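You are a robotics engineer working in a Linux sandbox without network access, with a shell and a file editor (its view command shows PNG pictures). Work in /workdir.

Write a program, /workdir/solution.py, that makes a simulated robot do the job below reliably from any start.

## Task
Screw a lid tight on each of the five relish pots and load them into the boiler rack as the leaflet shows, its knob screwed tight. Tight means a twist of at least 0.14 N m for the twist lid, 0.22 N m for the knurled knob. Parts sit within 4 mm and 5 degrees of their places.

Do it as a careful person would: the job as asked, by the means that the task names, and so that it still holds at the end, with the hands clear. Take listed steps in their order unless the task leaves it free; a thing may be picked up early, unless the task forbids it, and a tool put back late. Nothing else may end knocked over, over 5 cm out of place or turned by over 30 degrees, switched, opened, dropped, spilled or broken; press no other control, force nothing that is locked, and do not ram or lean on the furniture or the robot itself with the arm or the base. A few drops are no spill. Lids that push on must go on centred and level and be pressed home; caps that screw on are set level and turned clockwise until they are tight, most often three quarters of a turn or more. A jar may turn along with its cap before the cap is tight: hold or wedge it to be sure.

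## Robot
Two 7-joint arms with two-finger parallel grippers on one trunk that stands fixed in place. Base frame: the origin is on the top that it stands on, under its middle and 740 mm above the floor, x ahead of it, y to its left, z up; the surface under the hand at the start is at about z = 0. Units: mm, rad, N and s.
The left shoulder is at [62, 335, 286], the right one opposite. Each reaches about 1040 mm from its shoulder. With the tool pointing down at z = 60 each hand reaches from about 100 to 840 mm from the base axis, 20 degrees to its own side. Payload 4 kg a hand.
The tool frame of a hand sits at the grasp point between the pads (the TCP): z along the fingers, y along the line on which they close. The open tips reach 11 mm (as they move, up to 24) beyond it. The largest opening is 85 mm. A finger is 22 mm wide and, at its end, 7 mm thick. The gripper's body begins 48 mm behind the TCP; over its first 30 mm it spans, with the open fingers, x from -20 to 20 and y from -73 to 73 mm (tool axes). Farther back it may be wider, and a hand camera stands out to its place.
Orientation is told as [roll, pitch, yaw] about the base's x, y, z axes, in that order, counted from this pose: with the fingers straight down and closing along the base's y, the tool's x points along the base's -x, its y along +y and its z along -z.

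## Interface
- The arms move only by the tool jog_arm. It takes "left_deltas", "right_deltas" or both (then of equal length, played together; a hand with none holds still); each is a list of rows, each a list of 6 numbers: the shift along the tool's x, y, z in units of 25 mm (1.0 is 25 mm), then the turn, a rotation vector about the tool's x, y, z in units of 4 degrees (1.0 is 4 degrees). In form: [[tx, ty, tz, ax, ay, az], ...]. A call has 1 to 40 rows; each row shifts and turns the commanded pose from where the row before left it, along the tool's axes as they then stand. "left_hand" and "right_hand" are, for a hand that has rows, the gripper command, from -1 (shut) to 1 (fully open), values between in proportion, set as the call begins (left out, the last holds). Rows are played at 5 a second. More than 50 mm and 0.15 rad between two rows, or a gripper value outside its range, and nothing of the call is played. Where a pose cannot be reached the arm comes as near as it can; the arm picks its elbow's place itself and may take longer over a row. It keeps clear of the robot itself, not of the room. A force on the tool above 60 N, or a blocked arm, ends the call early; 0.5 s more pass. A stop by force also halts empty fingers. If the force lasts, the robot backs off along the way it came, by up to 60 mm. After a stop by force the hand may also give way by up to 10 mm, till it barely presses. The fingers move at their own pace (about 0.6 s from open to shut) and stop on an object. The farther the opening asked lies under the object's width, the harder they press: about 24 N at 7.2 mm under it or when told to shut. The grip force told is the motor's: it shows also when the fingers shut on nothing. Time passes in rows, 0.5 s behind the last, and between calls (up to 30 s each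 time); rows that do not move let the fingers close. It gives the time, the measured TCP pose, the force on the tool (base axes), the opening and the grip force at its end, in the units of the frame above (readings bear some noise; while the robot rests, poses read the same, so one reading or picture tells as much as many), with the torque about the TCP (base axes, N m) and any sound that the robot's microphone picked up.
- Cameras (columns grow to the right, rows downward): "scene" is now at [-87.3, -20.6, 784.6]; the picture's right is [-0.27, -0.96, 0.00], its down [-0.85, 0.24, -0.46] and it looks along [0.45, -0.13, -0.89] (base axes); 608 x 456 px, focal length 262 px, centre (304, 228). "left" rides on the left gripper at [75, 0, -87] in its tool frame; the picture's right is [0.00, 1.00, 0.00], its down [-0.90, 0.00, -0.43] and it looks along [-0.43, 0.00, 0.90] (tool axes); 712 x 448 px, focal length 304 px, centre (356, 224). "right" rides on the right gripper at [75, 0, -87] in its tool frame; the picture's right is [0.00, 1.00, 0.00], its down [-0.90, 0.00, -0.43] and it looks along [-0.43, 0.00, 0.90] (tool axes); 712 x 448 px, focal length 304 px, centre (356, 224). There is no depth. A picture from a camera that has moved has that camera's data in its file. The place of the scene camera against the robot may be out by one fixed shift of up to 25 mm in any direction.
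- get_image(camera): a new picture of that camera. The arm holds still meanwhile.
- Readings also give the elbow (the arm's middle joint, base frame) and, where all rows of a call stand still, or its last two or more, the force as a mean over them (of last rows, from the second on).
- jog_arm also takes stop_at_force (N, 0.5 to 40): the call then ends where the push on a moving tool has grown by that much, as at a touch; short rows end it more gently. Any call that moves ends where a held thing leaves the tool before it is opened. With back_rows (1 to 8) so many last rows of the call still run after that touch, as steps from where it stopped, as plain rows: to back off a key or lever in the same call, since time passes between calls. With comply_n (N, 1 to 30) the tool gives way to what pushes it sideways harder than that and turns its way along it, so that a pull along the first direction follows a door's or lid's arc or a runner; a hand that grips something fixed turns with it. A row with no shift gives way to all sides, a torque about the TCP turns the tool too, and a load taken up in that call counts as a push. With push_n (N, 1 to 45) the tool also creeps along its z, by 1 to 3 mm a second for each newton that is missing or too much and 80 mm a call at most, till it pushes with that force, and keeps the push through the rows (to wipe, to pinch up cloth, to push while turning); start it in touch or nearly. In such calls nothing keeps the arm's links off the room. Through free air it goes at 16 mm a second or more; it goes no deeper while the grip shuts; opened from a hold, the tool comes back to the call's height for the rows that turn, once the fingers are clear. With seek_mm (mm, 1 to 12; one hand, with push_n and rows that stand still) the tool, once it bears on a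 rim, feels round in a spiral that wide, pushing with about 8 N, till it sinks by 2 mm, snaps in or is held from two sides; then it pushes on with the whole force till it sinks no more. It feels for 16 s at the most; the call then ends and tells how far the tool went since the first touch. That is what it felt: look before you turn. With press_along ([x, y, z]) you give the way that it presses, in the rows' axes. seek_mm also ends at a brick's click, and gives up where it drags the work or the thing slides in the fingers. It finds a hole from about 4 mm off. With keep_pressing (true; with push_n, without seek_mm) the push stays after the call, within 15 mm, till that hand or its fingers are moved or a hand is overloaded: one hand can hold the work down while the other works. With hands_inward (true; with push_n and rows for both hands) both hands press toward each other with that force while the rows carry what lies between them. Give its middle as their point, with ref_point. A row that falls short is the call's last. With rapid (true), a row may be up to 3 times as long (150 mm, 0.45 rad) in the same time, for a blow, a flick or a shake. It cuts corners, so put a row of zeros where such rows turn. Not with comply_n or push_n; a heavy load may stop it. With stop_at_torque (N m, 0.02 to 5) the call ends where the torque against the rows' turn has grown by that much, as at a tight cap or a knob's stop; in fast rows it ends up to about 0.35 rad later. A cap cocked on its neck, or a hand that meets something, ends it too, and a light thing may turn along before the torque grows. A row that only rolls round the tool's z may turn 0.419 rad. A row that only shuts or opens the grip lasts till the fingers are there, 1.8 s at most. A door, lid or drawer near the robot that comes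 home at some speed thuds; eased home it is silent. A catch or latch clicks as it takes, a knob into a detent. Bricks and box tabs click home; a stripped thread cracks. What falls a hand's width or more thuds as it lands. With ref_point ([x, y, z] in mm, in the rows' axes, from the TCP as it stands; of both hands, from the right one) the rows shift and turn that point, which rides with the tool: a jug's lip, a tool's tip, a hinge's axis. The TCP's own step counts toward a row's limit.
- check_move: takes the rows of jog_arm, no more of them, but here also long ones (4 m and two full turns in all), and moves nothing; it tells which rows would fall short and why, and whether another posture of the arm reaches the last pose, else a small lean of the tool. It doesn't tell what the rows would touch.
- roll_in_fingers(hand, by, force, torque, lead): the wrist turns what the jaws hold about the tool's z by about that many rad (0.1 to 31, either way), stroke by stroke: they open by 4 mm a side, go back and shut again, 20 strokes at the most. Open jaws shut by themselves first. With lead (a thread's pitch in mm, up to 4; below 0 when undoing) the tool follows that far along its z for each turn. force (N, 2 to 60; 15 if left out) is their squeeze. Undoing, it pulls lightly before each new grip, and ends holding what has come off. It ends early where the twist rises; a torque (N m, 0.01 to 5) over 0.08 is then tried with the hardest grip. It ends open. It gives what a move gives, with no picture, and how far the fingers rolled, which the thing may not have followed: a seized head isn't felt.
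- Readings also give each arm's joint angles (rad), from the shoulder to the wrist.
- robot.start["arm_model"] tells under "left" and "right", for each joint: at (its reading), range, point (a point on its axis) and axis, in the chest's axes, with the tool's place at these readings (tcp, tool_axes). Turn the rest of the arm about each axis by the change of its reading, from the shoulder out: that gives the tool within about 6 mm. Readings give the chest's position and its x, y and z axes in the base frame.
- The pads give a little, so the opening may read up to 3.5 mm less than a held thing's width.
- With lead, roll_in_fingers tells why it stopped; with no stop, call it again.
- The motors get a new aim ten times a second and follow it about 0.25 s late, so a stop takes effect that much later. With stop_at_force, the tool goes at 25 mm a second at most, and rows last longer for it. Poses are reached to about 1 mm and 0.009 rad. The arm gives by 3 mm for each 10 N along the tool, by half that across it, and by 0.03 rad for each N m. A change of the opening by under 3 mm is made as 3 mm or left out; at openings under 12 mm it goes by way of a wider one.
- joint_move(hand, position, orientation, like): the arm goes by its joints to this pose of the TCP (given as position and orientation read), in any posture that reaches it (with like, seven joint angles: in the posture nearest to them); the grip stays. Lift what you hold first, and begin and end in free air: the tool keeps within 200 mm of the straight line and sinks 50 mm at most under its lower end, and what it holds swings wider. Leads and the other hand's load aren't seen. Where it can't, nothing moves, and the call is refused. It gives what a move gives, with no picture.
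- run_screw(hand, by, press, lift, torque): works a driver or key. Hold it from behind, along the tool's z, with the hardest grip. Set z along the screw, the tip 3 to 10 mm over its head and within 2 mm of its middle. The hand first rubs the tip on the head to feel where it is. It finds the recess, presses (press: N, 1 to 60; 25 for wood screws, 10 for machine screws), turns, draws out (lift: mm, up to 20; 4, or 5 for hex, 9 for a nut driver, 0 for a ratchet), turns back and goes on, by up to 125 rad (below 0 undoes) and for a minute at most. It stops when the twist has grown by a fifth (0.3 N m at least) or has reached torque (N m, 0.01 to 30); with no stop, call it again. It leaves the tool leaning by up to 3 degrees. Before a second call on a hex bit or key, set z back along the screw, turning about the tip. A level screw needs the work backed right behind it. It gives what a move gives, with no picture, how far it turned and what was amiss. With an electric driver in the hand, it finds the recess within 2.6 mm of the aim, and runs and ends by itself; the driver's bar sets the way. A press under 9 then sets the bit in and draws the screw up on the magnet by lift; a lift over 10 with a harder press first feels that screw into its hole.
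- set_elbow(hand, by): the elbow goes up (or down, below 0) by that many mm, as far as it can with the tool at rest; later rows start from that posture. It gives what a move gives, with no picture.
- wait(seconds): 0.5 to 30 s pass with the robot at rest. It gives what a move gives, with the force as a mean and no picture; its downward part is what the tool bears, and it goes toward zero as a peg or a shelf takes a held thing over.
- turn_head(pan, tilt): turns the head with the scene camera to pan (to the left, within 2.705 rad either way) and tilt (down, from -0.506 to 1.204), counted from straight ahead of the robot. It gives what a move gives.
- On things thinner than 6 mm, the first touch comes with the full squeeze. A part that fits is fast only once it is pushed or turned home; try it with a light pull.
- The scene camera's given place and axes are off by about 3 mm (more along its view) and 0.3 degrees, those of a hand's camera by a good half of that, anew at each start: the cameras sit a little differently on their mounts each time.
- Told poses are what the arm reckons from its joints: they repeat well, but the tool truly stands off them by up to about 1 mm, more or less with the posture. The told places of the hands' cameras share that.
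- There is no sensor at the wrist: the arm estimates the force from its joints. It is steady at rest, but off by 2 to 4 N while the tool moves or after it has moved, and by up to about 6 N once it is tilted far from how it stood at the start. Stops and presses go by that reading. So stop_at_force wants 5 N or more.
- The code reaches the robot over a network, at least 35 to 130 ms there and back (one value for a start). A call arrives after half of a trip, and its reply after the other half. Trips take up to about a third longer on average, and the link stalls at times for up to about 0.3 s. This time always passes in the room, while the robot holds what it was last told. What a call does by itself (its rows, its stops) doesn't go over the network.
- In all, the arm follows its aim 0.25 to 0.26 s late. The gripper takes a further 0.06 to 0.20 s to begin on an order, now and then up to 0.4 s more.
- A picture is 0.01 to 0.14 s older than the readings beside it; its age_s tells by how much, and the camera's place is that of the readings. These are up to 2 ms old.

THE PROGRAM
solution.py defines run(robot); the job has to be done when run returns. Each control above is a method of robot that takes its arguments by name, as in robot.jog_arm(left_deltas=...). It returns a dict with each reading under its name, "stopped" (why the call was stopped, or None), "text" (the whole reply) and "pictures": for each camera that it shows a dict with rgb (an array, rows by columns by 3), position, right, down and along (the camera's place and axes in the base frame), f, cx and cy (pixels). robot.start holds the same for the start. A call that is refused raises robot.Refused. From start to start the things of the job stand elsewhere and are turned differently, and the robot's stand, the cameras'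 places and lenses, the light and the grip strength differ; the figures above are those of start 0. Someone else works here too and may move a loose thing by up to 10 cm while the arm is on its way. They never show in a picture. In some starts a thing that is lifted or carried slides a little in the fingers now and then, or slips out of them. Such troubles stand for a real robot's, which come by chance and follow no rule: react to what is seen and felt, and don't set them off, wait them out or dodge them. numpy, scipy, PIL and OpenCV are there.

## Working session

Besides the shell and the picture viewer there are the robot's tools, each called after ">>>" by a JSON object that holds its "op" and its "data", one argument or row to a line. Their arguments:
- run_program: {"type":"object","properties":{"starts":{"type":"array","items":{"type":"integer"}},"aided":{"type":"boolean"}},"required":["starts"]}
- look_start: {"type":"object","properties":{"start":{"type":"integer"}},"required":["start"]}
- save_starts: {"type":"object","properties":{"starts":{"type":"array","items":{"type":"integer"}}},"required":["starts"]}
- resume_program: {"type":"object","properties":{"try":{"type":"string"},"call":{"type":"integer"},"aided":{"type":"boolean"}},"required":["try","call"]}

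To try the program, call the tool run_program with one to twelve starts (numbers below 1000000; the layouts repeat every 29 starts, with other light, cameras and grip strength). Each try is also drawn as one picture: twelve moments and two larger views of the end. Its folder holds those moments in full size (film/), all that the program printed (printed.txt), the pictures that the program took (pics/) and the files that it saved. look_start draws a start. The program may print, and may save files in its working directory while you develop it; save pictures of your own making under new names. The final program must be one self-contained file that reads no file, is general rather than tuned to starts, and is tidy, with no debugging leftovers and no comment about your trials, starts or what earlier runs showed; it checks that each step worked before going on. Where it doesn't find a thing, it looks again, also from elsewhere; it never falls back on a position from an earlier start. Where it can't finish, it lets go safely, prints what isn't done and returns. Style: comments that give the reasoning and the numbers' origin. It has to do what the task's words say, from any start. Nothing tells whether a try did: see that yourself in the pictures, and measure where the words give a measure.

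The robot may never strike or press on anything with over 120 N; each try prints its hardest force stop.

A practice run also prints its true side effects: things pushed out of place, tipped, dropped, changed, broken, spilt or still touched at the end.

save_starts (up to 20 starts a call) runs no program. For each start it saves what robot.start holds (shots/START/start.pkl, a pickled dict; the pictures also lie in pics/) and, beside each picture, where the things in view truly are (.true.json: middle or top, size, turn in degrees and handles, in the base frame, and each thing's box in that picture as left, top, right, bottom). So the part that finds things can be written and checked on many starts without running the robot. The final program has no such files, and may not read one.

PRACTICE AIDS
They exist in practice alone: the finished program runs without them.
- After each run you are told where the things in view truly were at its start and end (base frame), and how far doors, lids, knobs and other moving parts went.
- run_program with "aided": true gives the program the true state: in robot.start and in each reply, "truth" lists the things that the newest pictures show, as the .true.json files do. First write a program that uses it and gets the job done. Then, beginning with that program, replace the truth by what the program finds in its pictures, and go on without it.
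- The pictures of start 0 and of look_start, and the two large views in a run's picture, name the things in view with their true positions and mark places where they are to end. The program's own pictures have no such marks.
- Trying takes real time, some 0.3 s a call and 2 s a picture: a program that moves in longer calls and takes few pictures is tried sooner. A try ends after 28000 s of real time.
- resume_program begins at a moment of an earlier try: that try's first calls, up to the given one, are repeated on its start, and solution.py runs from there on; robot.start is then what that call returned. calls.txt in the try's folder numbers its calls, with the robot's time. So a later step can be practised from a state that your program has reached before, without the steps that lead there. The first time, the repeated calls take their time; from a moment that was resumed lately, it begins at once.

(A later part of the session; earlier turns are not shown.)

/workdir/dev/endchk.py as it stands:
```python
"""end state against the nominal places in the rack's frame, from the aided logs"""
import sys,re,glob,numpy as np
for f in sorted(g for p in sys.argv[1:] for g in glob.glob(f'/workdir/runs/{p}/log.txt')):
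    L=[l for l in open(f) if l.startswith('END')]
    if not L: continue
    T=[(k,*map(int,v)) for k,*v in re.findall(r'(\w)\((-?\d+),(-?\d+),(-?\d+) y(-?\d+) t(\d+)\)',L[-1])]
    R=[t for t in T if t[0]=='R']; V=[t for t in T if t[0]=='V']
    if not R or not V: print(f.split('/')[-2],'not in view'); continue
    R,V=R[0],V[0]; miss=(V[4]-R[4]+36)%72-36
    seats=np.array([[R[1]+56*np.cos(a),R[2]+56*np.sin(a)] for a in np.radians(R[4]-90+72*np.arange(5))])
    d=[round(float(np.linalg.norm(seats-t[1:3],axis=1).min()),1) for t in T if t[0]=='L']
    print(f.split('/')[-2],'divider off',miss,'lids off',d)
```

>>> {"op": "run_program", "data": {
  "starts": [236,237,238,239,240,241,242,243,244,245,246,247],
  "aided": true
}}

```text
start 236: the program ran to its end; ended at 1301 s after 737 calls; force stops 0; side effects: none; picture: runs/060_start236/film.png
truly, at the start (base frame, mm): boiler rack middle [493.0, -43.0, 52.0], turned -3.0 degrees; ring divider middle [885.0, -67.0, 26.0], turned 76.0 degrees; relish pot middle [331.0, -75.0, 34.0], turned -62.0 degrees; relish pot middle [195.0, -91.0, 34.0], turned -99.0 degrees; relish pot middle [341.0, 31.0, 34.0], turned 52.0 degrees; relish pot middle [335.0, -196.0, 34.0], turned 125.0 degrees; relish pot middle [97.0, -91.0, 34.0], turned 146.0 degrees; clamp disc middle [44.0, 136.0, 9.0], turned 85.0 degrees; twist lid middle [547.0, -288.0, 6.0], turned -51.0 degrees; twist lid middle [615.0, -192.0, 6.0], turned 113.0 degrees; twist lid middle [657.0, -88.0, 6.0], turned -161.0 degrees; twist lid middle [684.0, -279.0, 6.0], turned 103.0 degrees; twist lid middle [701.0, -4.0, 6.0], turned -178.0 degrees; knurled knob middle [682.0, 133.0, 17.0], turned 22.0 degrees; leaflet middle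 [413.0, 255.0, 133.0], turned 15.0 degrees
truly, at the end (base frame, mm): boiler rack middle [495.0, -43.0, 52.0], turned -3.0 degrees; ring divider middle [494.0, -48.0, 30.0], turned -2.0 degrees; relish pot middle [530.0, 2.0, 38.0], turned -27.0 degrees; relish pot middle [491.0, -98.0, 38.0], turned -64.0 degrees; relish pot middle [464.0, 5.0, 38.0], turned 137.0 degrees; relish pot middle [441.0, -56.0, 38.0], turned 128.0 degrees; relish pot middle [547.0, -62.0, 38.0], turned -122.0 degrees; clamp disc middle [495.0, -43.0, 84.0], turned 26.0 degrees; twist lid middle [491.0, -98.0, 69.0], turned -149.0 degrees; twist lid middle [464.0, 5.0, 69.0], turned 45.0 degrees; twist lid middle [530.0, 2.0, 69.0], turned 152.0 degrees; twist lid middle [547.0, -62.0, 69.0], turned 126.0 degrees; twist lid middle [441.0, -56.0, 69.0], turned 92.0 degrees; knurled knob middle [495.0, -43.0, 110.0], turned 90.0 degrees; leaflet middle [413.0, 255.0, 133.0], turned 15.0 degrees
setting the lids: the right arm stopped in row 23 (right hand): the held thing left the tool; the commanded pose is now the measured one
The rack is loaded.

start 237: the program ran to its end; ended at 1199 s after 635 calls; force stops 0; side effects: none; picture: runs/060_start237/film.png
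truly, at the start (base frame, mm): boiler rack middle [262.0, -22.0, 52.0], turned -89.0 degrees; ring divider middle [139.0, -496.0, 26.0], turned -107.0 degrees; relish pot middle [14.0, 104.0, 34.0], turned -132.0 degrees; relish pot middle [159.0, 209.0, 34.0], turned -73.0 degrees; relish pot middle [245.0, 246.0, 34.0], turned -16.0 degrees; relish pot middle [104.0, 84.0, 34.0], turned -67.0 degrees; relish pot middle [271.0, 121.0, 34.0], turned 89.0 degrees; clamp disc middle [401.0, 356.0, 9.0], turned 27.0 degrees; twist lid middle [85.0, -148.0, 6.0], turned -74.0 degrees; twist lid middle [82.0, -57.0, 6.0], turned -175.0 degrees; twist lid middle [402.0, -64.0, 6.0], turned -82.0 degrees; twist lid middle [271.0, -183.0, 6.0], turned 127.0 degrees; twist lid middle [366.0, -209.0, 6.0], turned 168.0 degrees; knurled knob middle [308.0, -285.0, 17.0], turned 75.0 degrees; leaflet middle [559.0, -47.0, 133.0], turned -87.0 degrees
truly, at the end (base frame, mm): boiler rack middle [262.0, -22.0, 52.0], turned -89.0 degrees; ring divider middle [260.0, -27.0, 30.0], turned -17.0 degrees; relish pot middle [307.0, 14.0, 38.0], turned 179.0 degrees; relish pot middle [245.0, -75.0, 38.0], turned -54.0 degrees; relish pot middle [308.0, -53.0, 38.0], turned -112.0 degrees; relish pot middle [205.0, -22.0, 38.0], turned 16.0 degrees; relish pot middle [244.0, 32.0, 38.0], turned 80.0 degrees; clamp disc middle [262.0, -21.0, 84.0], turned -42.0 degrees; twist lid middle [307.0, 14.0, 69.0], turned -130.0 degrees; twist lid middle [245.0, -75.0, 69.0], turned 153.0 degrees; twist lid middle [244.0, 32.0, 69.0], turned -80.0 degrees; twist lid middle [205.0, -22.0, 69.0], turned 103.0 degrees; twist lid middle [308.0, -53.0, 69.0], turned 111.0 degrees; knurled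 knob middle [262.0, -22.0, 110.0], turned -144.0 degrees
setting the divider: the right arm stopped in row 9 (right hand): the held thing left the tool; the commanded pose is now the measured one
The rack is loaded.

start 238: the program ran to its end; ended at 1442 s after 822 calls; force stops 0; side effects: none; picture: runs/060_start238/film.png
truly, at the start (base frame, mm): boiler rack middle [529.0, 246.0, 52.0], turned 2.0 degrees; ring divider middle [123.0, 184.0, 26.0], turned 178.0 degrees; relish pot middle [597.0, 70.0, 34.0], turned 75.0 degrees; relish pot middle [695.0, 274.0, 34.0], turned -6.0 degrees; relish pot middle [806.0, 313.0, 34.0], turned -173.0 degrees; relish pot middle [693.0, 125.0, 34.0], turned 158.0 degrees; relish pot middle [965.0, 306.0, 34.0], turned -68.0 degrees; clamp disc middle [947.0, 72.0, 9.0], turned 155.0 degrees; twist lid middle [332.0, 370.0, 6.0], turned -164.0 degrees; twist lid middle [359.0, 16.0, 6.0], turned 68.0 degrees; twist lid middle [350.0, 165.0, 6.0], turned -171.0 degrees; twist lid middle [452.0, 392.0, 6.0], turned -171.0 degrees; twist lid middle [478.0, 35.0, 6.0], turned 56.0 degrees; knurled knob middle [268.0, 122.0, 17.0], turned -163.0 degrees; leaflet middle [626.0, -161.0, 133.0], turned 176.0 degrees
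truly, at the end (base frame, mm): boiler rack middle [529.0, 246.0, 52.0], turned 1.0 degrees; ring divider middle [525.0, 249.0, 30.0], turned -142.0 degrees; relish pot middle [495.0, 288.0, 38.0], turned 64.0 degrees; relish pot middle [560.0, 291.0, 38.0], turned 83.0 degrees; relish pot middle [531.0, 190.0, 38.0], turned 126.0 degrees; relish pot middle [477.0, 225.0, 38.0], turned -164.0 degrees; clamp disc middle [529.0, 245.0, 84.0], turned 160.0 degrees; twist lid middle [531.0, 190.0, 69.0], turned 117.0 degrees; twist lid middle [583.0, 228.0, 69.0], turned 21.0 degrees; twist lid middle [495.0, 288.0, 69.0], turned 79.0 degrees; twist lid middle [560.0, 291.0, 69.0], turned 68.0 degrees; twist lid middle [477.0, 225.0, 69.0], turned -8.0 degrees; knurled knob middle [529.0, 246.0, 110.0], turned -37.0 degrees; leaflet middle [626.0, -161.0, 133.0], turned 176.0 degrees
setting the knob: the knob has slipped in the fingers
setting the knob: the knob has slipped in the fingers
setting the knob: the knob has slipped in the fingers
setting the knob: the knob has slipped in the fingers
The rack is loaded.

start 239: the program ran to its end; ended at 1356 s after 734 calls; force stops 0; side effects: none; picture: runs/060_start239/film.png
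truly, at the start (base frame, mm): boiler rack middle [337.0, -141.0, 52.0], turned -84.0 degrees; ring divider middle [416.0, -551.0, 26.0], turned -165.0 degrees; relish pot middle [324.0, 163.0, 34.0], turned 148.0 degrees; relish pot middle [367.0, 43.0, 34.0], turned -8.0 degrees; relish pot middle [91.0, 231.0, 34.0], turned -115.0 degrees; relish pot middle [141.0, 23.0, 34.0], turned 9.0 degrees; relish pot middle [191.0, 136.0, 34.0], turned 142.0 degrees; clamp disc middle [358.0, 301.0, 9.0], turned 0.0 degrees; twist lid middle [258.0, -461.0, 6.0], turned -102.0 degrees; twist lid middle [191.0, -328.0, 6.0], turned -124.0 degrees; twist lid middle [273.0, -323.0, 6.0], turned -87.0 degrees; twist lid middle [101.0, -128.0, 6.0], turned 161.0 degrees; twist lid middle [358.0, -332.0, 6.0], turned 161.0 degrees; knurled knob middle [492.0, -375.0, 17.0], turned 7.0 degrees; leaflet middle [605.0, -99.0, 133.0], turned -82.0 degrees
truly, at the end (base frame, mm): boiler rack middle [337.0, -141.0, 52.0], turned -85.0 degrees; ring divider middle [332.0, -141.0, 30.0], turned -85.0 degrees; relish pot middle [325.0, -194.0, 38.0], turned 98.0 degrees; relish pot middle [316.0, -89.0, 38.0], turned 62.0 degrees; relish pot middle [381.0, -102.0, 38.0], turned -35.0 degrees; relish pot middle [281.0, -146.0, 38.0], turned -13.0 degrees; relish pot middle [386.0, -170.0, 38.0], turned -153.0 degrees; clamp disc middle [338.0, -141.0, 84.0], turned -46.0 degrees; twist lid middle [381.0, -102.0, 69.0], turned -104.0 degrees; twist lid middle [325.0, -194.0, 69.0], turned 113.0 degrees; twist lid middle [316.0, -89.0, 69.0], turned 169.0 degrees; twist lid middle [386.0, -170.0, 69.0], turned 138.0 degrees; twist lid middle [281.0, -146.0, 69.0], turned 87.0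 degrees; knurled knob middle [337.0, -141.0, 110.0], turned 143.0 degrees
finding the parts: the left hand did not get to its aim
finding the parts: the left hand did not get to its aim
seating a pot: the left arm stopped in row 4 (left hand): the held thing left the tool; the commanded pose is now the measured one
lifting a pot to tighten its lid: the left arm stopped in row 4 (left hand): the held thing left the tool; the commanded pose is now the measured one
lifting a pot to tighten its lid: the right arm stopped in row 8 (right hand): the held thing left the tool; the commanded pose is now the measured one
The rack is loaded.

start 240: the program ran to its end; ended at 1332 s after 704 calls; force stops 0; side effects: none; picture: runs/060_start240/film.png
truly, at the start (base frame, mm): boiler rack middle [204.0, 7.0, 52.0], turned -2.0 degrees; ring divider middle [440.0, -408.0, 26.0], turned 120.0 degrees; relish pot middle [396.0, 246.0, 34.0], turned -94.0 degrees; relish pot middle [297.0, 236.0, 34.0], turned -32.0 degrees; relish pot middle [279.0, 335.0, 34.0], turned 173.0 degrees; relish pot middle [416.0, 121.0, 34.0], turned -123.0 degrees; relish pot middle [140.0, 208.0, 34.0], turned -31.0 degrees; clamp disc middle [443.0, 407.0, 9.0], turned -114.0 degrees; twist lid middle [406.0, -2.0, 6.0], turned 143.0 degrees; twist lid middle [152.0, -298.0, 6.0], turned -95.0 degrees; twist lid middle [243.0, -430.0, 6.0], turned -175.0 degrees; twist lid middle [313.0, -204.0, 6.0], turned 8.0 degrees; twist lid middle [124.0, -174.0, 6.0], turned -148.0 degrees; knurled knob middle [247.0, -266.0, 17.0], turned 4.0 degrees; leaflet middle [633.0, 16.0, 133.0], turned -92.0 degrees
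truly, at the end (base frame, mm): boiler rack middle [204.0, 7.0, 52.0], turned -2.0 degrees; ring divider middle [200.0, 11.0, 30.0], turned -145.0 degrees; relish pot middle [258.0, -11.0, 38.0], turned -74.0 degrees; relish pot middle [203.0, -49.0, 38.0], turned -82.0 degrees; relish pot middle [238.0, 50.0, 38.0], turned 58.0 degrees; relish pot middle [150.0, -11.0, 38.0], turned 117.0 degrees; relish pot middle [171.0, 51.0, 38.0], turned 14.0 degrees; clamp disc middle [204.0, 7.0, 84.0], turned 168.0 degrees; twist lid middle [150.0, -11.0, 69.0], turned 30.0 degrees; twist lid middle [258.0, -11.0, 69.0], turned -117.0 degrees; twist lid middle [238.0, 50.0, 69.0], turned 180.0 degrees; twist lid middle [203.0, -49.0, 69.0], turned -9.0 degrees; twist lid middle [171.0, 51.0, 69.0], turned 71.0 degrees; knurled knob middle [204.0, 7.0, 110.0], turned 109.0 degrees
setting the knob: the knob has slipped in the fingers
The rack is loaded.

start 241: the program ran to its end; ended at 1182 s after 678 calls; force stops 0; side effects: none; picture: runs/060_start241/film.png
truly, at the start (base frame, mm): boiler rack middle [336.0, 80.0, 52.0], turned 92.0 degrees; ring divider middle [-114.0, 168.0, 26.0], turned 24.0 degrees; relish pot middle [636.0, 242.0, 34.0], turned -68.0 degrees; relish pot middle [687.0, 109.0, 34.0], turned 26.0 degrees; relish pot middle [529.0, 170.0, 34.0], turned -31.0 degrees; relish pot middle [587.0, -9.0, 34.0], turned 3.0 degrees; relish pot middle [406.0, -81.0, 34.0], turned -121.0 degrees; clamp disc middle [802.0, -43.0, 9.0], turned -72.0 degrees; twist lid middle [273.0, 236.0, 6.0], turned 155.0 degrees; twist lid middle [112.0, -182.0, 6.0], turned -16.0 degrees; twist lid middle [141.0, 242.0, 6.0], turned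 -74.0 degrees; twist lid middle [155.0, 159.0, 6.0], turned 111.0 degrees; twist lid middle [307.0, -81.0, 6.0], turned -85.0 degrees; knurled knob middle [204.0, -74.0, 17.0], turned 106.0 degrees; leaflet middle [431.0, -254.0, 133.0], turned -180.0 degrees
truly, at the end (base frame, mm): boiler rack middle [337.0, 81.0, 52.0], turned 92.0 degrees; ring divider middle [343.0, 80.0, 30.0], turned 91.0 degrees; relish pot middle [356.0, 28.0, 38.0], turned -116.0 degrees; relish pot middle [394.0, 83.0, 38.0], turned 85.0 degrees; relish pot middle [290.0, 112.0, 38.0], turned -18.0 degrees; relish pot middle [294.0, 47.0, 38.0], turned 85.0 degrees; relish pot middle [353.0, 135.0, 38.0], turned -154.0 degrees; clamp disc middle [337.0, 80.0, 84.0], turned -87.0 degrees; twist lid middle [290.0, 112.0, 69.0], turned 68.0 degrees; twist lid middle [394.0, 83.0, 69.0], turned 83.0 degrees; twist lid middle [356.0, 28.0, 69.0], turned -123.0 degrees; twist lid middle [294.0, 47.0, 69.0], turned -18.0 degrees; twist lid middle [353.0, 135.0, 69.0], turned -137.0 degrees; knurled knob middle [337.0, 81.0, 110.0], turned -135.0 degrees; leaflet middle [431.0, -254.0, 133.0], turned -180.0 degrees
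The rack is loaded.

start 242: the program ran to its end; ended at 1232 s after 719 calls; force stops 0; side effects: none; picture: runs/060_start242/film.png
truly, at the start (base frame, mm): boiler rack middle [499.0, -189.0, 52.0], turned 17.0 degrees; ring divider middle [956.0, -88.0, 26.0], turned -92.0 degrees; relish pot middle [485.0, 0.0, 34.0], turned 103.0 degrees; relish pot middle [77.0, -70.0, 34.0], turned 8.0 degrees; relish pot middle [387.0, -15.0, 34.0], turned 9.0 degrees; relish pot middle [178.0, -295.0, 34.0], turned -90.0 degrees; relish pot middle [272.0, -212.0, 34.0], turned 42.0 degrees; clamp disc middle [221.0, 65.0, 9.0], turned 40.0 degrees; twist lid middle [685.0, -267.0, 6.0], turned 142.0 degrees; twist lid middle [785.0, -222.0, 6.0], turned -48.0 degrees; twist lid middle [585.0, 16.0, 6.0], turned -11.0 degrees; twist lid middle [678.0, -144.0, 6.0], turned 90.0 degrees; twist lid middle [752.0, -106.0, 6.0], turned 102.0 degrees; knurled knob middle [751.0, 24.0, 17.0], turned -25.0 degrees; leaflet middle [580.0, 211.0, 133.0], turned -5.0 degrees
truly, at the end (base frame, mm): boiler rack middle [499.0, -191.0, 52.0], turned 17.0 degrees; ring divider middle [495.0, -194.0, 30.0], turned -55.0 degrees; relish pot middle [555.0, -193.0, 38.0], turned 82.0 degrees; relish pot middle [455.0, -223.0, 38.0], turned 141.0 degrees; relish pot middle [517.0, -244.0, 38.0], turned -82.0 degrees; relish pot middle [456.0, -157.0, 38.0], turned -101.0 degrees; relish pot middle [519.0, -138.0, 38.0], turned 101.0 degrees; clamp disc middle [499.0, -190.0, 84.0], turned -10.0 degrees; twist lid middle [517.0, -244.0, 69.0], turned 79.0 degrees; twist lid middle [455.0, -223.0, 69.0], turned -112.0 degrees; twist lid middle [519.0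, -138.0, 69.0], turned -53.0 degrees; twist lid middle [555.0, -193.0, 69.0], turned -10.0 degrees; twist lid middle [456.0, -157.0, 69.0], turned 43.0 degrees; knurled knob middle [499.0, -191.0, 110.0], turned 58.0 degrees; leaflet middle [580.0, 211.0, 133.0], turned -5.0 degrees
The rack is loaded.

start 243: the program ran to its end; ended at 1374 s after 732 calls; force stops 0; side effects: none; picture: runs/060_start243/film.png
truly, at the start (base frame, mm): boiler rack middle [265.0, -98.0, 52.0], turned -89.0 degrees; ring divider middle [144.0, -538.0, 26.0], turned 64.0 degrees; relish pot middle [207.0, 81.0, 34.0], turned 86.0 degrees; relish pot middle [181.0, 306.0, 34.0], turned -68.0 degrees; relish pot middle [464.0, -90.0, 34.0], turned 82.0 degrees; relish pot middle [253.0, 162.0, 34.0], turned 7.0 degrees; relish pot middle [339.0, 83.0, 34.0], turned -56.0 degrees; clamp disc middle [309.0, 303.0, 9.0], turned -94.0 degrees; twist lid middle [221.0, -280.0, 6.0], turned 90.0 degrees; twist lid middle [320.0, -265.0, 6.0], turned 50.0 degrees; twist lid middle [426.0, -279.0, 6.0], turned -130.0 degrees; twist lid middle [377.0, -410.0, 6.0], turned 58.0 degrees; twist lid middle [41.0, -190.0, 6.0], turned -15.0 degrees; knurled knob middle [336.0, -519.0, 17.0], turned 78.0 degrees; leaflet middle [627.0, -200.0, 133.0], turned -87.0 degrees
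truly, at the end (base frame, mm): boiler rack middle [264.0, -99.0, 52.0], turned -89.0 degrees; ring divider middle [263.0, -93.0, 30.0], turned -161.0 degrees; relish pot middle [209.0, -100.0, 38.0], turned 31.0 degrees; relish pot middle [247.0, -45.0, 38.0], turned 45.0 degrees; relish pot middle [311.0, -132.0, 38.0], turned 33.0 degrees; relish pot middle [309.0, -65.0, 38.0], turned -75.0 degrees; relish pot middle [249.0, -153.0, 38.0], turned 42.0 degrees; clamp disc middle [265.0, -99.0, 84.0], turned -115.0 degrees; twist lid middle [249.0, -153.0, 69.0], turned 42.0 degrees; twist lid middle [209.0, -100.0, 69.0], turned 42.0 degrees; twist lid middle [311.0, -132.0, 69.0], turned -157.0 degrees; twist lid middle [247.0, -45.0, 69.0], turned 15.0 degrees; twist lid middle [309.0, -65.0, 69.0], turned -123.0 degrees; knurled knob middle [264.0, -99.0, 110.0], turned -94.0 degrees
tightening a lid: the left arm stopped in row 10 (left hand): the held thing left the tool; the commanded pose is now the measured one
The rack is loaded.

start 244: the program ran to its end; ended at 1081 s after 583 calls; force stops 0; side effects: none; picture: runs/060_start244/film.png
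truly, at the start (base frame, mm): boiler rack middle [220.0, -128.0, 52.0], turned 159.0 degrees; ring divider middle [386.0, -547.0, 26.0], turned 154.0 degrees; relish pot middle [310.0, 61.0, 34.0], turned -117.0 degrees; relish pot middle [398.0, 164.0, 34.0], turned 116.0 degrees; relish pot middle [163.0, 60.0, 34.0], turned -170.0 degrees; relish pot middle [290.0, 179.0, 34.0], turned -78.0 degrees; relish pot middle [172.0, 202.0, 34.0], turned 131.0 degrees; clamp disc middle [359.0, 367.0, 9.0], turned 134.0 degrees; twist lid middle [35.0, -166.0, 6.0], turned 65.0 degrees; twist lid middle [239.0, -308.0, 6.0], turned 32.0 degrees; twist lid middle [457.0, -388.0, 6.0], turned 174.0 degrees; twist lid middle [450.0, -270.0, 6.0], turned 147.0 degrees; twist lid middle [394.0, -44.0, 6.0], turned -167.0 degrees; knurled knob middle [450.0, -191.0, 17.0], turned -41.0 degrees; leaflet middle [615.0, -59.0, 133.0], turned -86.0 degrees
truly, at the end (base frame, mm): boiler rack middle [221.0, -129.0, 52.0], turned 159.0 degrees; ring divider middle [216.0, -126.0, 30.0], turned -128.0 degrees; relish pot middle [277.0, -132.0, 38.0], turned -160.0 degrees; relish pot middle [241.0, -77.0, 38.0], turned 52.0 degrees; relish pot middle [176.0, -96.0, 38.0], turned -75.0 degrees; relish pot middle [173.0, -161.0, 38.0], turned 178.0 degrees; relish pot middle [235.0, -183.0, 38.0], turned 127.0 degrees; clamp disc middle [221.0, -129.0, 84.0], turned 57.0 degrees; twist lid middle [235.0, -183.0, 69.0], turned 50.0 degrees; twist lid middle [173.0, -161.0, 69.0], turned -41.0 degrees; twist lid middle [241.0, -77.0, 69.0], turned 171.0 degrees; twist lid middle [277.0, -132.0, 69.0], turned 143.0 degrees; twist lid middle [176.0, -96.0, 69.0], turned 131.0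 degrees; knurled knob middle [221.0, -129.0, 110.0], turned 90.0 degrees
The rack is loaded.

start 245: the program ran to its end; ended at 1132 s after 604 calls; force stops 0; side effects: none; picture: runs/060_start245/film.png
truly, at the start (base frame, mm): boiler rack middle [327.0, 17.0, 52.0], turned -95.0 degrees; ring divider middle [273.0, -433.0, 26.0], turned -43.0 degrees; relish pot middle [169.0, 443.0, 34.0], turned -49.0 degrees; relish pot middle [292.0, 260.0, 34.0], turned 44.0 degrees; relish pot middle [58.0, 208.0, 34.0], turned -25.0 degrees; relish pot middle [184.0, 178.0, 34.0], turned 74.0 degrees; relish pot middle [422.0, 207.0, 34.0], turned 44.0 degrees; clamp disc middle [310.0, 445.0, 9.0], turned 88.0 degrees; twist lid middle [302.0, -135.0, 6.0], turned -70.0 degrees; twist lid middle [111.0, 37.0, 6.0], turned -179.0 degrees; twist lid middle [307.0, -261.0, 6.0], turned -17.0 degrees; twist lid middle [76.0, -95.0, 6.0], turned 36.0 degrees; twist lid middle [403.0, -174.0, 6.0], turned -72.0 degrees; knurled knob middle [426.0, -259.0, 17.0], turned -17.0 degrees; leaflet middle [612.0, -57.0, 133.0], turned -88.0 degrees
truly, at the end (base frame, mm): boiler rack middle [328.0, 17.0, 52.0], turned -96.0 degrees; ring divider middle [332.0, 14.0, 30.0], turned 50.0 degrees; relish pot middle [376.0, 46.0, 38.0], turned -57.0 degrees; relish pot middle [307.0, -34.0, 38.0], turned -21.0 degrees; relish pot middle [371.0, -18.0, 38.0], turned -145.0 degrees; relish pot middle [272.0, 23.0, 38.0], turned 131.0 degrees; relish pot middle [314.0, 72.0, 38.0], turned 4.0 degrees; clamp disc middle [328.0, 18.0, 84.0], turned 15.0 degrees; twist lid middle [314.0, 72.0, 69.0], turned -88.0 degrees; twist lid middle [307.0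, -34.0, 69.0], turned 129.0 degrees; twist lid middle [376.0, 46.0, 69.0], turned -94.0 degrees; twist lid middle [371.0, -18.0, 69.0], turned -8.0 degrees; twist lid middle [272.0, 23.0, 69.0], turned -100.0 degrees; knurled knob middle [328.0, 17.0, 110.0], turned 102.0 degrees
The rack is loaded.

start 246: the program ran to its end; ended at 1135 s after 659 calls; force stops 0; side effects: none; picture: runs/060_start246/film.png
truly, at the start (base frame, mm): boiler rack middle [430.0, 50.0, 52.0], turned 180.0 degrees; ring divider middle [-4.0, 150.0, 26.0], turned 176.0 degrees; relish pot middle [637.0, -39.0, 34.0], turned -122.0 degrees; relish pot middle [766.0, 307.0, 34.0], turned 161.0 degrees; relish pot middle [754.0, 136.0, 34.0], turned -172.0 degrees; relish pot middle [470.0, -97.0, 34.0], turned 74.0 degrees; relish pot middle [453.0, 251.0, 34.0], turned 115.0 degrees; clamp disc middle [870.0, -49.0, 9.0], turned 179.0 degrees; twist lid middle [342.0, 196.0, 6.0], turned -172.0 degrees; twist lid middle [187.0, 106.0, 6.0], turned 178.0 degrees; twist lid middle [209.0, 250.0, 6.0], turned 101.0 degrees; twist lid middle [265.0, 72.0, 6.0], turned 164.0 degrees; twist lid middle [245.0, -21.0, 6.0], turned 96.0 degrees; knurled knob middle [395.0, -101.0, 17.0], turned -46.0 degrees; leaflet middle [452.0, -273.0, 133.0], turned 175.0 degrees
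truly, at the end (base frame, mm): boiler rack middle [522.0, 67.0, 52.0], turned 177.0 degrees; ring divider middle [528.0, 69.0, 30.0], turned 105.0 degrees; relish pot middle [553.0, 20.0, 38.0], turned -15.0 degrees; relish pot middle [488.0, 24.0, 38.0], turned -125.0 degrees; relish pot middle [471.0, 88.0, 38.0], turned -166.0 degrees; relish pot middle [577.0, 81.0, 38.0], turned 70.0 degrees; relish pot middle [527.0, 124.0, 38.0], turned 54.0 degrees; clamp disc middle [523.0, 68.0, 84.0], turned -159.0 degrees; twist lid middle [553.0, 20.0, 69.0], turned 66.0 degrees; twist lid middle [471.0, 88.0, 69.0], turned 125.0 degrees; twist lid middle [488.0, 24.0, 69.0], turned -4.0 degrees; twist lid middle [577.0, 81.0, 69.0], turned 139.0 degrees; twist lid middle [527.0, 124.0, 69.0], turned 75.0 degrees; knurled knob middle [522.0, 67.0, 110.0], turned 56.0 degrees; leaflet middle [452.0, -273.0, 133.0], turned 175.0 degrees
The rack is loaded.

start 247: the program ran to its end; ended at 1137 s after 587 calls; force stops 0; side effects: none; picture: runs/060_start247/film.png
truly, at the start (base frame, mm): boiler rack middle [300.0, 80.0, 52.0], turned -90.0 degrees; ring divider middle [365.0, -324.0, 26.0], turned 136.0 degrees; relish pot middle [421.0, 339.0, 34.0], turned -54.0 degrees; relish pot middle [109.0, 90.0, 34.0], turned 136.0 degrees; relish pot middle [452.0, 223.0, 34.0], turned -90.0 degrees; relish pot middle [149.0, 216.0, 34.0], turned 89.0 degrees; clamp disc middle [483.0, 548.0, 9.0], turned 54.0 degrees; twist lid middle [91.0, -25.0, 6.0], turned -96.0 degrees; twist lid middle [137.0, -203.0, 6.0], turned 155.0 degrees; twist lid middle [282.0, -76.0, 6.0], turned -157.0 degrees; twist lid middle [365.0, -102.0, 6.0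], turned -90.0 degrees; twist lid middle [448.0, 71.0, 6.0], turned -12.0 degrees; knurled knob middle [454.0, -80.0, 17.0], turned 156.0 degrees; leaflet middle [621.0, 143.0, 133.0], turned -97.0 degrees
truly, at the end (base frame, mm): boiler rack middle [299.0, 79.0, 52.0], turned -90.0 degrees; ring divider middle [298.0, 84.0, 30.0], turned -162.0 degrees; relish pot middle [345.0, 46.0, 38.0], turned -79.0 degrees; relish pot middle [283.0, 131.0, 38.0], turned -139.0 degrees; relish pot middle [346.0, 110.0, 38.0], turned 46.0 degrees; relish pot middle [283.0, 25.0, 38.0], turned -164.0 degrees; relish pot middle [244.0, 78.0, 38.0], turned 35.0 degrees; clamp disc middle [299.0, 79.0, 84.0], turned -21.0 degrees; twist lid middle [345.0, 46.0, 69.0], turned -180.0 degrees; twist lid middle [346.0, 110.0, 69.0], turned 25.0 degrees; twist lid middle [244.0, 78.0, 69.0], turned 85.0 degrees; twist lid middle [283.0, 25.0, 69.0], turned -133.0 degrees; twist lid middle [283.0, 131.0, 69.0], turned -122.0 degrees; knurled knob middle [299.0, 79.0, 110.0], turned -122.0 degrees
The rack is loaded.
```

```bash
cd /workdir && python dev/endchk.py '060_*' && grep -c "turn_by_pot/grip" runs/060_*/log.txt | tr '\n' ' ' && grep -n "LOAD knob\|>>>" runs/060_start238/log.txt runs/060_start240/log.txt | cut -c1-170 | head -30; grep -B6 ">>> finding" runs/060_start239/log.txt | cut -c1-260 | head -16
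```

```text
060_start236 divider off 1 lids off [1.4, 1.1, 1.5, 1.1, 1.5]
060_start237 divider off 0 lids off [2.3, 0.8, 1.1, 1.4, 1.1]
060_start238 divider off 1 lids off [1.0, 1.7, 2.7, 1.4, 2.9]
060_start239 divider off 0 lids off [2.9, 1.7, 1.0, 1.0, 0.2]
060_start240 divider off 1 lids off [2.6, 1.8, 1.2, 1.0, 3.0]
060_start241 divider off -1 lids off [0.7, 1.0, 0.4, 1.2, 0.6]
060_start242 divider off 0 lids off [1.7, 1.9, 1.8, 1.0, 1.7]
060_start243 divider off 0 lids off [1.4, 1.0, 1.4, 1.6, 0.4]
060_start244 divider off 1 lids off [0.5, 1.8, 0.3, 0.1, 2.7]
060_start245 divider off 2 lids off [2.4, 1.8, 1.1, 2.8, 0.3]
060_start246 divider off 0 lids off [0.5, 1.6, 1.3, 1.0, 2.3]
060_start247 divider off 0 lids off [0.7, 2.6, 1.4, 1.5, 1.8]
runs/060_start236/log.txt:1 runs/060_start237/log.txt:0 runs/060_start238/log.txt:0 runs/060_start239/log.txt:1 runs/060_start240/log.txt:0 runs/060_start241/log.txt:1 runs/060_start242/log.txt:0 runs/060_start243/log.txt:1 runs/060_start244/log.txt:0 runs/060_start245/log.txt:1 runs/060_start246/log.txt:1 runs/060_start247/log.txt:0 runs/060_start238/log.txt:699:    LOAD knob False slid [0.0, 0.0, 0.0] err [-0.7, 1.9, -0.2] yaw -16.0 tilt 1.0
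runs/060_start238/log.txt:700:>>> setting the knob: the knob has slipped in the fingers
runs/060_start238/log.txt:735:    LOAD knob False slid [-0.0, -0.0, -6.5] err [-0.6, 1.5, -6.1] yaw -16.0 tilt 1.0
runs/060_start238/log.txt:736:>>> setting the knob: the knob has slipped in the fingers
runs/060_start238/log.txt:771:    LOAD knob False slid [0.0, 0.0, 0.0] err [-0.4, 1.3, -0.4] yaw -20.0 tilt 1.0
runs/060_start238/log.txt:772:>>> setting the knob: the knob has slipped in the fingers
runs/060_start238/log.txt:807:    LOAD knob False slid [0.0, 0.0, 0.0] err [-0.5, 1.7, -0.5] yaw -21.0 tilt 0.0
runs/060_start238/log.txt:808:>>> setting the knob: the knob has slipped in the fingers
runs/060_start238/log.txt:843:    LOAD knob True slid [0.0, 0.0, 0.0] err [-0.5, 1.7, 0.6] yaw -21.0 tilt 0.0
runs/060_start238/log.txt:921:>>> The rack is loaded.
runs/060_start240/log.txt:672:    LOAD knob False slid [-0.0, 0.0, -11.3] err [0.8, 0.6, -11.4] yaw 123.0 tilt 0.0
runs/060_start240/log.txt:673:>>> setting the knob: the knob has slipped in the fingers
runs/060_start240/log.txt:713:    LOAD knob True slid [0.0, 0.0, 0.0] err [0.6, 0.1, 0.5] yaw 125.0 tilt 0.0
runs/060_start240/log.txt:797:>>> The rack is loaded.
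===== finding the parts call 0 real 0 cpu 1
1 1.4 l  begin/go dz-96 a-0  [539.7, -44.4, 386.6] F [-0.7, -1.7, 0.8] Tz -0.07 w 85.1 0.1 q [0.7, 0.9, 0.1, 0.2, -0.0, 2.1, 2.5]  ['left hand out of reach, approached as far as the arm can: row 4 (row 4: joint 6 at its end (1 is at the shoulder); short by 14.
2 2.2 l  begin/go dz-13 a-0  [539.7, -44.5, 388.1] F [-1.1, -1.4, 0.9] Tz -0.16 w 85.1 0.1 q [0.7, 0.9, 0.1, 0.2, -0.1, 2.1, 2.5]  ['left hand out of reach, approached as far as the arm can: row 1 (row 1: joint 6 at its end (1 is at the shoulder); short by 12.
3 2.9 l  begin/go dz-12 a-0  [538.9, -44.0, 390.6] F [-1.2, -1.6, 0.8] Tz -0.18 w 85.1 0.0 q [0.7, 0.9, 0.1, 0.2, -0.0, 2.1, 2.5]  ['left hand out of reach, approached as far as the arm can: row 1 (row 1: joint 6 at its end (1 is at the shoulder); short by 10.
4 3.7 l  begin/go dz-9 a-0  [538.7, -44.0, 391.3] F [-1.4, -1.8, 0.5] Tz -0.16 w 85.1 0.1 q [0.7, 0.9, 0.1, 0.2, -0.0, 2.1, 2.5]  ['left hand out of reach, approached as far as the arm can: row 1 (row 1: joint 6 at its end (1 is at the shoulder); short by 9.0 
>>> finding the parts: the left hand did not get to its aim
===== clearing up call 4 real 7 cpu 1
===== finding the parts call 4 real 7 cpu 1
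5 4.4 l  begin/go dz-9 a0  [537.7, -42.5, 394.5] F [-0.1, -1.5, 0.1] Tz -0.15 w 85.1 0.0 q [0.7, 0.9, 0.1, 0.2, -0.0, 2.0, 2.5]  ['left hand out of reach, approached as far as the arm can: row 1 (row 1: joint 6 at its end (1 is at the shoulder); short by 6.0 m
6 5.2 l  begin/go dz-5 a0  [537.8, -42.6, 394.3] F [-0.1, -1.6, -0.3] Tz -0.16 w 85.1 0.0 q [0.7, 0.9, 0.1, 0.2, -0.0, 2.0, 2.5]  ['left hand out of reach, approached as far as the arm can: row 1 (row 1: joint 6 at its end (1 is at the shoulder); short by 5.0 
7 6.0 l  begin/go dz-6 a0  [537.4, -42.5, 395.7] F [0.3, -0.9, 0.1] Tz -0.18 w 85.1 0.0 q [0.7, 0.9, 0.1, 0.2, -0.0, 2.1, 2.5]  ['left hand out of reach, approached as far as the arm can: row 1 (row 1: joint 6 at its end (1 is at the shoulder); short by 5.0 mm
8 6.8 l  begin/go dz-4 a0  [536.6, -42.3, 396.7] F [0.1, -1.0, 0.3] Tz -0.16 w 85.1 0.1 q [0.7, 0.9, 0.1, 0.2, -0.0, 2.0, 2.5]  ['left hand out of reach, approached as far as the arm can: row 1 (row 1: joint 6 at its end (1 is at the shoulder); short by 4.0 mm
>>> finding the parts: the left hand did not get to its aim
```

```bash
cd /workdir && sed -n '690,700p;838,846p' runs/060_start238/log.txt | cut -c1-220; sed -n '666,673p' runs/060_start240/log.txt | cut -c1-220; ls runs/060_start238/pics | tail -30 | tr '\n' ' '; cat dev/ev.py
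```

```text
    MEAS knob True like 1.79 moved [0.0, 0.0] err [1.4, -1.4, 0.0] yaw -163.0 tilt 0.0
594 955.5 l  set_knob/fetch/pick/go dz98 a-0 {'left_hand': 0.22} [269.5, 120.9, 69.8] F [-0.8, 0.7, -2.9] Tz -0.07 w 52.4 0.0 q [0.6, 0.4, -0.2, 2.3, 0.2, 0.4, -0.2]   K(268,122,0 y-163 t0)
595 PIC left set_knob/fetch/pick/look
    MEAS knob True like 1.75 moved [0.0, -0.2] err [1.4, -1.6, 0.0] yaw -163.0 tilt 0.0
596 958.1 l  set_knob/fetch/pick/take_hold/feel dz32 a-0 {'stop_at_force': 7} [268.8, 121.2, 37.3] F [-0.3, 1.0, -0.8] Tz 0.03 w 52.4 0.0 q [0.7, 0.5, -0.1, 2.3, 0.2, 0.3, -0.2]   K(268,122,0 y-163 t0)
597 959.5 l  set_knob/fetch/pick/take_hold/grip dz0 a0 {'left_hand': -1.0} [269.0, 121.2, 37.6] F [-1.8, 1.6, -0.4] Tz -0.17 w 35.5 22.0 q [0.7, 0.5, -0.1, 2.3, 0.2, 0.3, -0.2]   K(268,122,0 y-163 t0)
598 961.1 l  set_knob/fetch/pick/go dz-15 a-0  [269.7, 120.4, 53.1] F [-1.1, 1.3, -1.7] Tz -0.22 w 35.5 21.9 q [0.7, 0.5, -0.2, 2.3, 0.2, 0.3, -0.2]   K(269,121,15 y-163 t0)
600 967.8 l  set_knob/bring/travel/take_way dz-142 a-147  [531.6, 243.5, 195.4] F [-1.9, 0.8, -1.6] Tz -0.11 w 35.5 22.0 q [0.4, 0.5, 0.4, 1.6, -0.2, 1.1, -1.8]   
601 PIC left set_knob/bring/look_at_rack/look
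    LOAD knob False slid [0.0, 0.0, 0.0] err [-0.7, 1.9, -0.2] yaw -16.0 tilt 1.0
>>> setting the knob: the knob has slipped in the fingers
740 1233.3 l  set_knob/fetch/pick/take_hold/feel dz32 a0 {'stop_at_force': 7} [378.7, 166.7, 38.2] F [-1.0, 0.8, -0.8] Tz -0.06 w 52.0 0.0 q [0.4, 0.6, -0.1, 2.1, 0.2, 0.4, -0.2]   K(377,169,0 y-150 t0)
741 1234.5 l  set_knob/fetch/pick/take_hold/grip dz0 a0 {'left_hand': -1.0} [378.6, 166.7, 38.3] F [-0.9, 1.1, -0.4] Tz 0.03 w 35.2 22.6 q [0.4, 0.6, -0.1, 2.1, 0.2, 0.4, -0.2]   K(376,168,0 y-150 t1)
742 1236.0 l  set_knob/fetch/pick/go dz-15 a0  [378.0, 166.8, 53.1] F [0.7, 1.9, -1.3] Tz -0.3 w 35.2 22.0 q [0.4, 0.6, -0.2, 2.1, 0.2, 0.5, -0.2]   K(376,168,15 y-150 t1)
744 1242.5 l  set_knob/bring/travel/take_way dz-142 a-129  [531.3, 244.7, 194.9] F [-0.4, 0.1, -1.3] Tz -0.19 w 35.2 22.1 q [0.4, 0.5, 0.3, 1.6, -0.2, 1.1, -1.8]   
745 PIC left set_knob/bring/look_at_rack/look
    LOAD knob True slid [0.0, 0.0, 0.0] err [-0.5, 1.7, 0.6] yaw -21.0 tilt 0.0
    RACK True [0.31, 0.31] moved [0.2, -0.2] err [1.3, -2.3, 0.0] yaw 2.0 tilt 0.0
746 1244.4 l  set_knob/insert/go dz47 a-0  [530.9, 244.7, 148.0] F [-0.1, 0.9, -0.6] Tz -0.1 w 35.2 21.5 q [0.4, 0.6, 0.3, 1.6, -0.2, 1.0, -1.8]   
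747 1246.4 l  set_knob/insert/feel dz12 a0 {'stop_at_force': 7} [531.1, 244.5, 141.2] F [-0.6, 1.1, 0.3] Tz 0.01 w 35.2 21.7 q [0.4, 0.6, 0.3, 1.7, -0.2, 0.9, -1.8] STOP stopped in row 6 (left hand): the force on the too
    MEAS knob True like 1.84 moved [0.2, 0.1] err [0.8, -1.1, 0.0] yaw 4.0 tilt 0.0
573 1005.4 l  set_knob/fetch/pick/take_hold/feel dz32 a0 {'stop_at_force': 7} [247.8, -267.5, 38.0] F [0.4, 2.5, 2.6] Tz -0.06 w 51.9 0.1 q [1.2, 1.0, -0.2, 1.1, 0.2, 1.0, -0.1]   K(247,-266,0 y4 t0)
574 1006.8 l  set_knob/fetch/pick/take_hold/grip dz0 a0 {'left_hand': -1.0} [247.8, -267.1, 37.9] F [0.0, 2.5, 2.5] Tz -0.05 w 35.6 32.8 q [1.2, 1.0, -0.2, 1.1, 0.2, 1.0, -0.1]   K(247,-266,0 y4 t0)
575 1008.5 l  set_knob/fetch/pick/go dz-15 a0  [247.9, -267.7, 53.2] F [2.1, 1.3, 1.2] Tz -0.31 w 35.6 32.1 q [1.2, 1.0, -0.2, 1.1, 0.2, 1.1, -0.1]   K(247,-267,15 y4 t0)
577 1014.7 l  set_knob/bring/travel/take_way dz-142 a-119  [203.8, 5.5, 194.8] F [0.3, 0.8, 0.8] Tz -0.19 w 35.6 32.8 q [1.3, 0.2, 0.2, 2.0, -0.1, 0.9, -1.9]   
578 PIC left set_knob/bring/look_at_rack/look
    LOAD knob False slid [-0.0, 0.0, -11.3] err [0.8, 0.6, -11.4] yaw 123.0 tilt 0.0
>>> setting the knob: the knob has slipped in the fingers
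735_left.json 735_left.png 738_left.json 738_left.png 745_right.json 745_right.png 748_right.json 748_right.png 755_left.json 755_left.png 757_left.json 757_left.png 763_left.json 763_left.png 772_left.json 772_left.png 775_left.json 775_left.png 782_right.json 782_right.png 785_right.json 785_right.png 792_left.json 792_left.png 794_left.json 794_left.png 800_left.json 800_left.png 880_scene.json 880_scene.png """common for evaluation: replays logged pictures through Eyes"""
import sys,types,re,time,warnings; sys.path.insert(0,'/workdir/dev')
from ds import *; import vis
S=types.ModuleType('S'); sys.modules['S']=S
exec(''.join(open('/workdir/src/'+f).read() for f in ['1_model.py','2_eyes.py','3_room.py']),S.__dict__)
from S import *
from scipy.spatial.transform import Rotation
NAMES={'boiler rack':RACK,'ring divider':DIVIDER,'relish pot':POT,'twist lid':LID,'clamp disc':DISC,'knurled knob':KNOB}
BYNAME={k.name:k for k in (*KINDS,CLOSED_POT)}
def true_things(truth):
    out=[]
    for t in truth:
        if t['name'] in NAMES:
            k=NAMES[t['name']]; foot=np.array([*t['centre'][:2],t['foot_top_z'][0]],float); a=radians(t['yaw'])
            if k is DIVIDER: a-=pi/2; foot-=6.3*heading(a)
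            out.append(Thing(k,foot,a)); out[-1].tilt=t['tilt']
    return out
def axes_of(r): return Rotation.from_euler('xyz',r['read']['orientation']).as_matrix()@np.diag([-1.,1,-1])
class Replay:
    def __init__(s,run):
        s.R=index(run); s.readings={}
        for h,sd in(('left',1),('right',-1)):
            az=-sd*radians(10); s.readings.update({h+'_position':[60+380*cos(az),330*sd+380*sin(az),400],h+'_orientation':[0,0,wrap(az+pi)],h+'_grip_width':85,h+'_joint angles':[0]*7})
        s.arms=[Arm(s,'left'),Arm(s,'right')]; s.room=Room(s.arms); s.eyes=Eyes(s,s.room)
    def call(s,name,**k):
        if name=='get_image': c=picture(s.r); s.rgb=c['rgb']; return dict(pictures={k['camera']:c})
    def pic(s,r):
        s.r=r
        if r['cam']=='scene': p=s.eyes.from_head(0)
        else:
            for k,v in r['read'].items(): s.readings[r['cam']+'_'+k]=v
            s.arm=arm=s.arms[r['cam']=='right']; arm.aim_at,arm.aim_axes=arm.at,arm.axes
            for a in s.arms: a.load=None
            if r['load']: l=r['load']; arm.load=Load(Thing(BYNAME[l['kind']],np.zeros(3)),np.array(l['offset']),l['lean'],l['angle'])
            p=s.eyes.from_hand(arm)
        p.rgb=s.rgb; return p
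    def survey(s):
        P=[s.pic(r) for r in s.R[:7]]; s.eyes.map_room(P[:3],P[3:]); return P
    def calib(s):
        for arm in s.arms:
            rs=[r for r in s.R if r['cam']==arm.name and 'true_up' in r['who']][-2:]
            for r in s.R:
                if r['cam']==arm.name and r['who'].endswith(('begin','begin/look')): s.pic(r)
            if len(rs)==2:
                t=[t for t in true_things(rs[0]['truth']) if t.kind is RACK][0]; s.eyes.calibrate(arm,[s.pic(r) for r in rs],t)
    def all_truth(s,n=12):
        th={}
        for r in s.R[:n]:
            for t in true_things(r['truth']): th[t.kind.name,tuple(t.foot.round())]=t
        return list(th.values())
    def true_leaflet(s):
        leaf=[t for r in s.R[:7] for t in r['truth'] if t['name']=='leaflet' and np.hypot(*t['centre'][:2])<750 and t['centre'][0]>300][0]
        a=radians(leaf['yaw'])+pi/2; return Leaflet(np.array([*leaf['centre'][:2],0])-96*heading(a),a)
```

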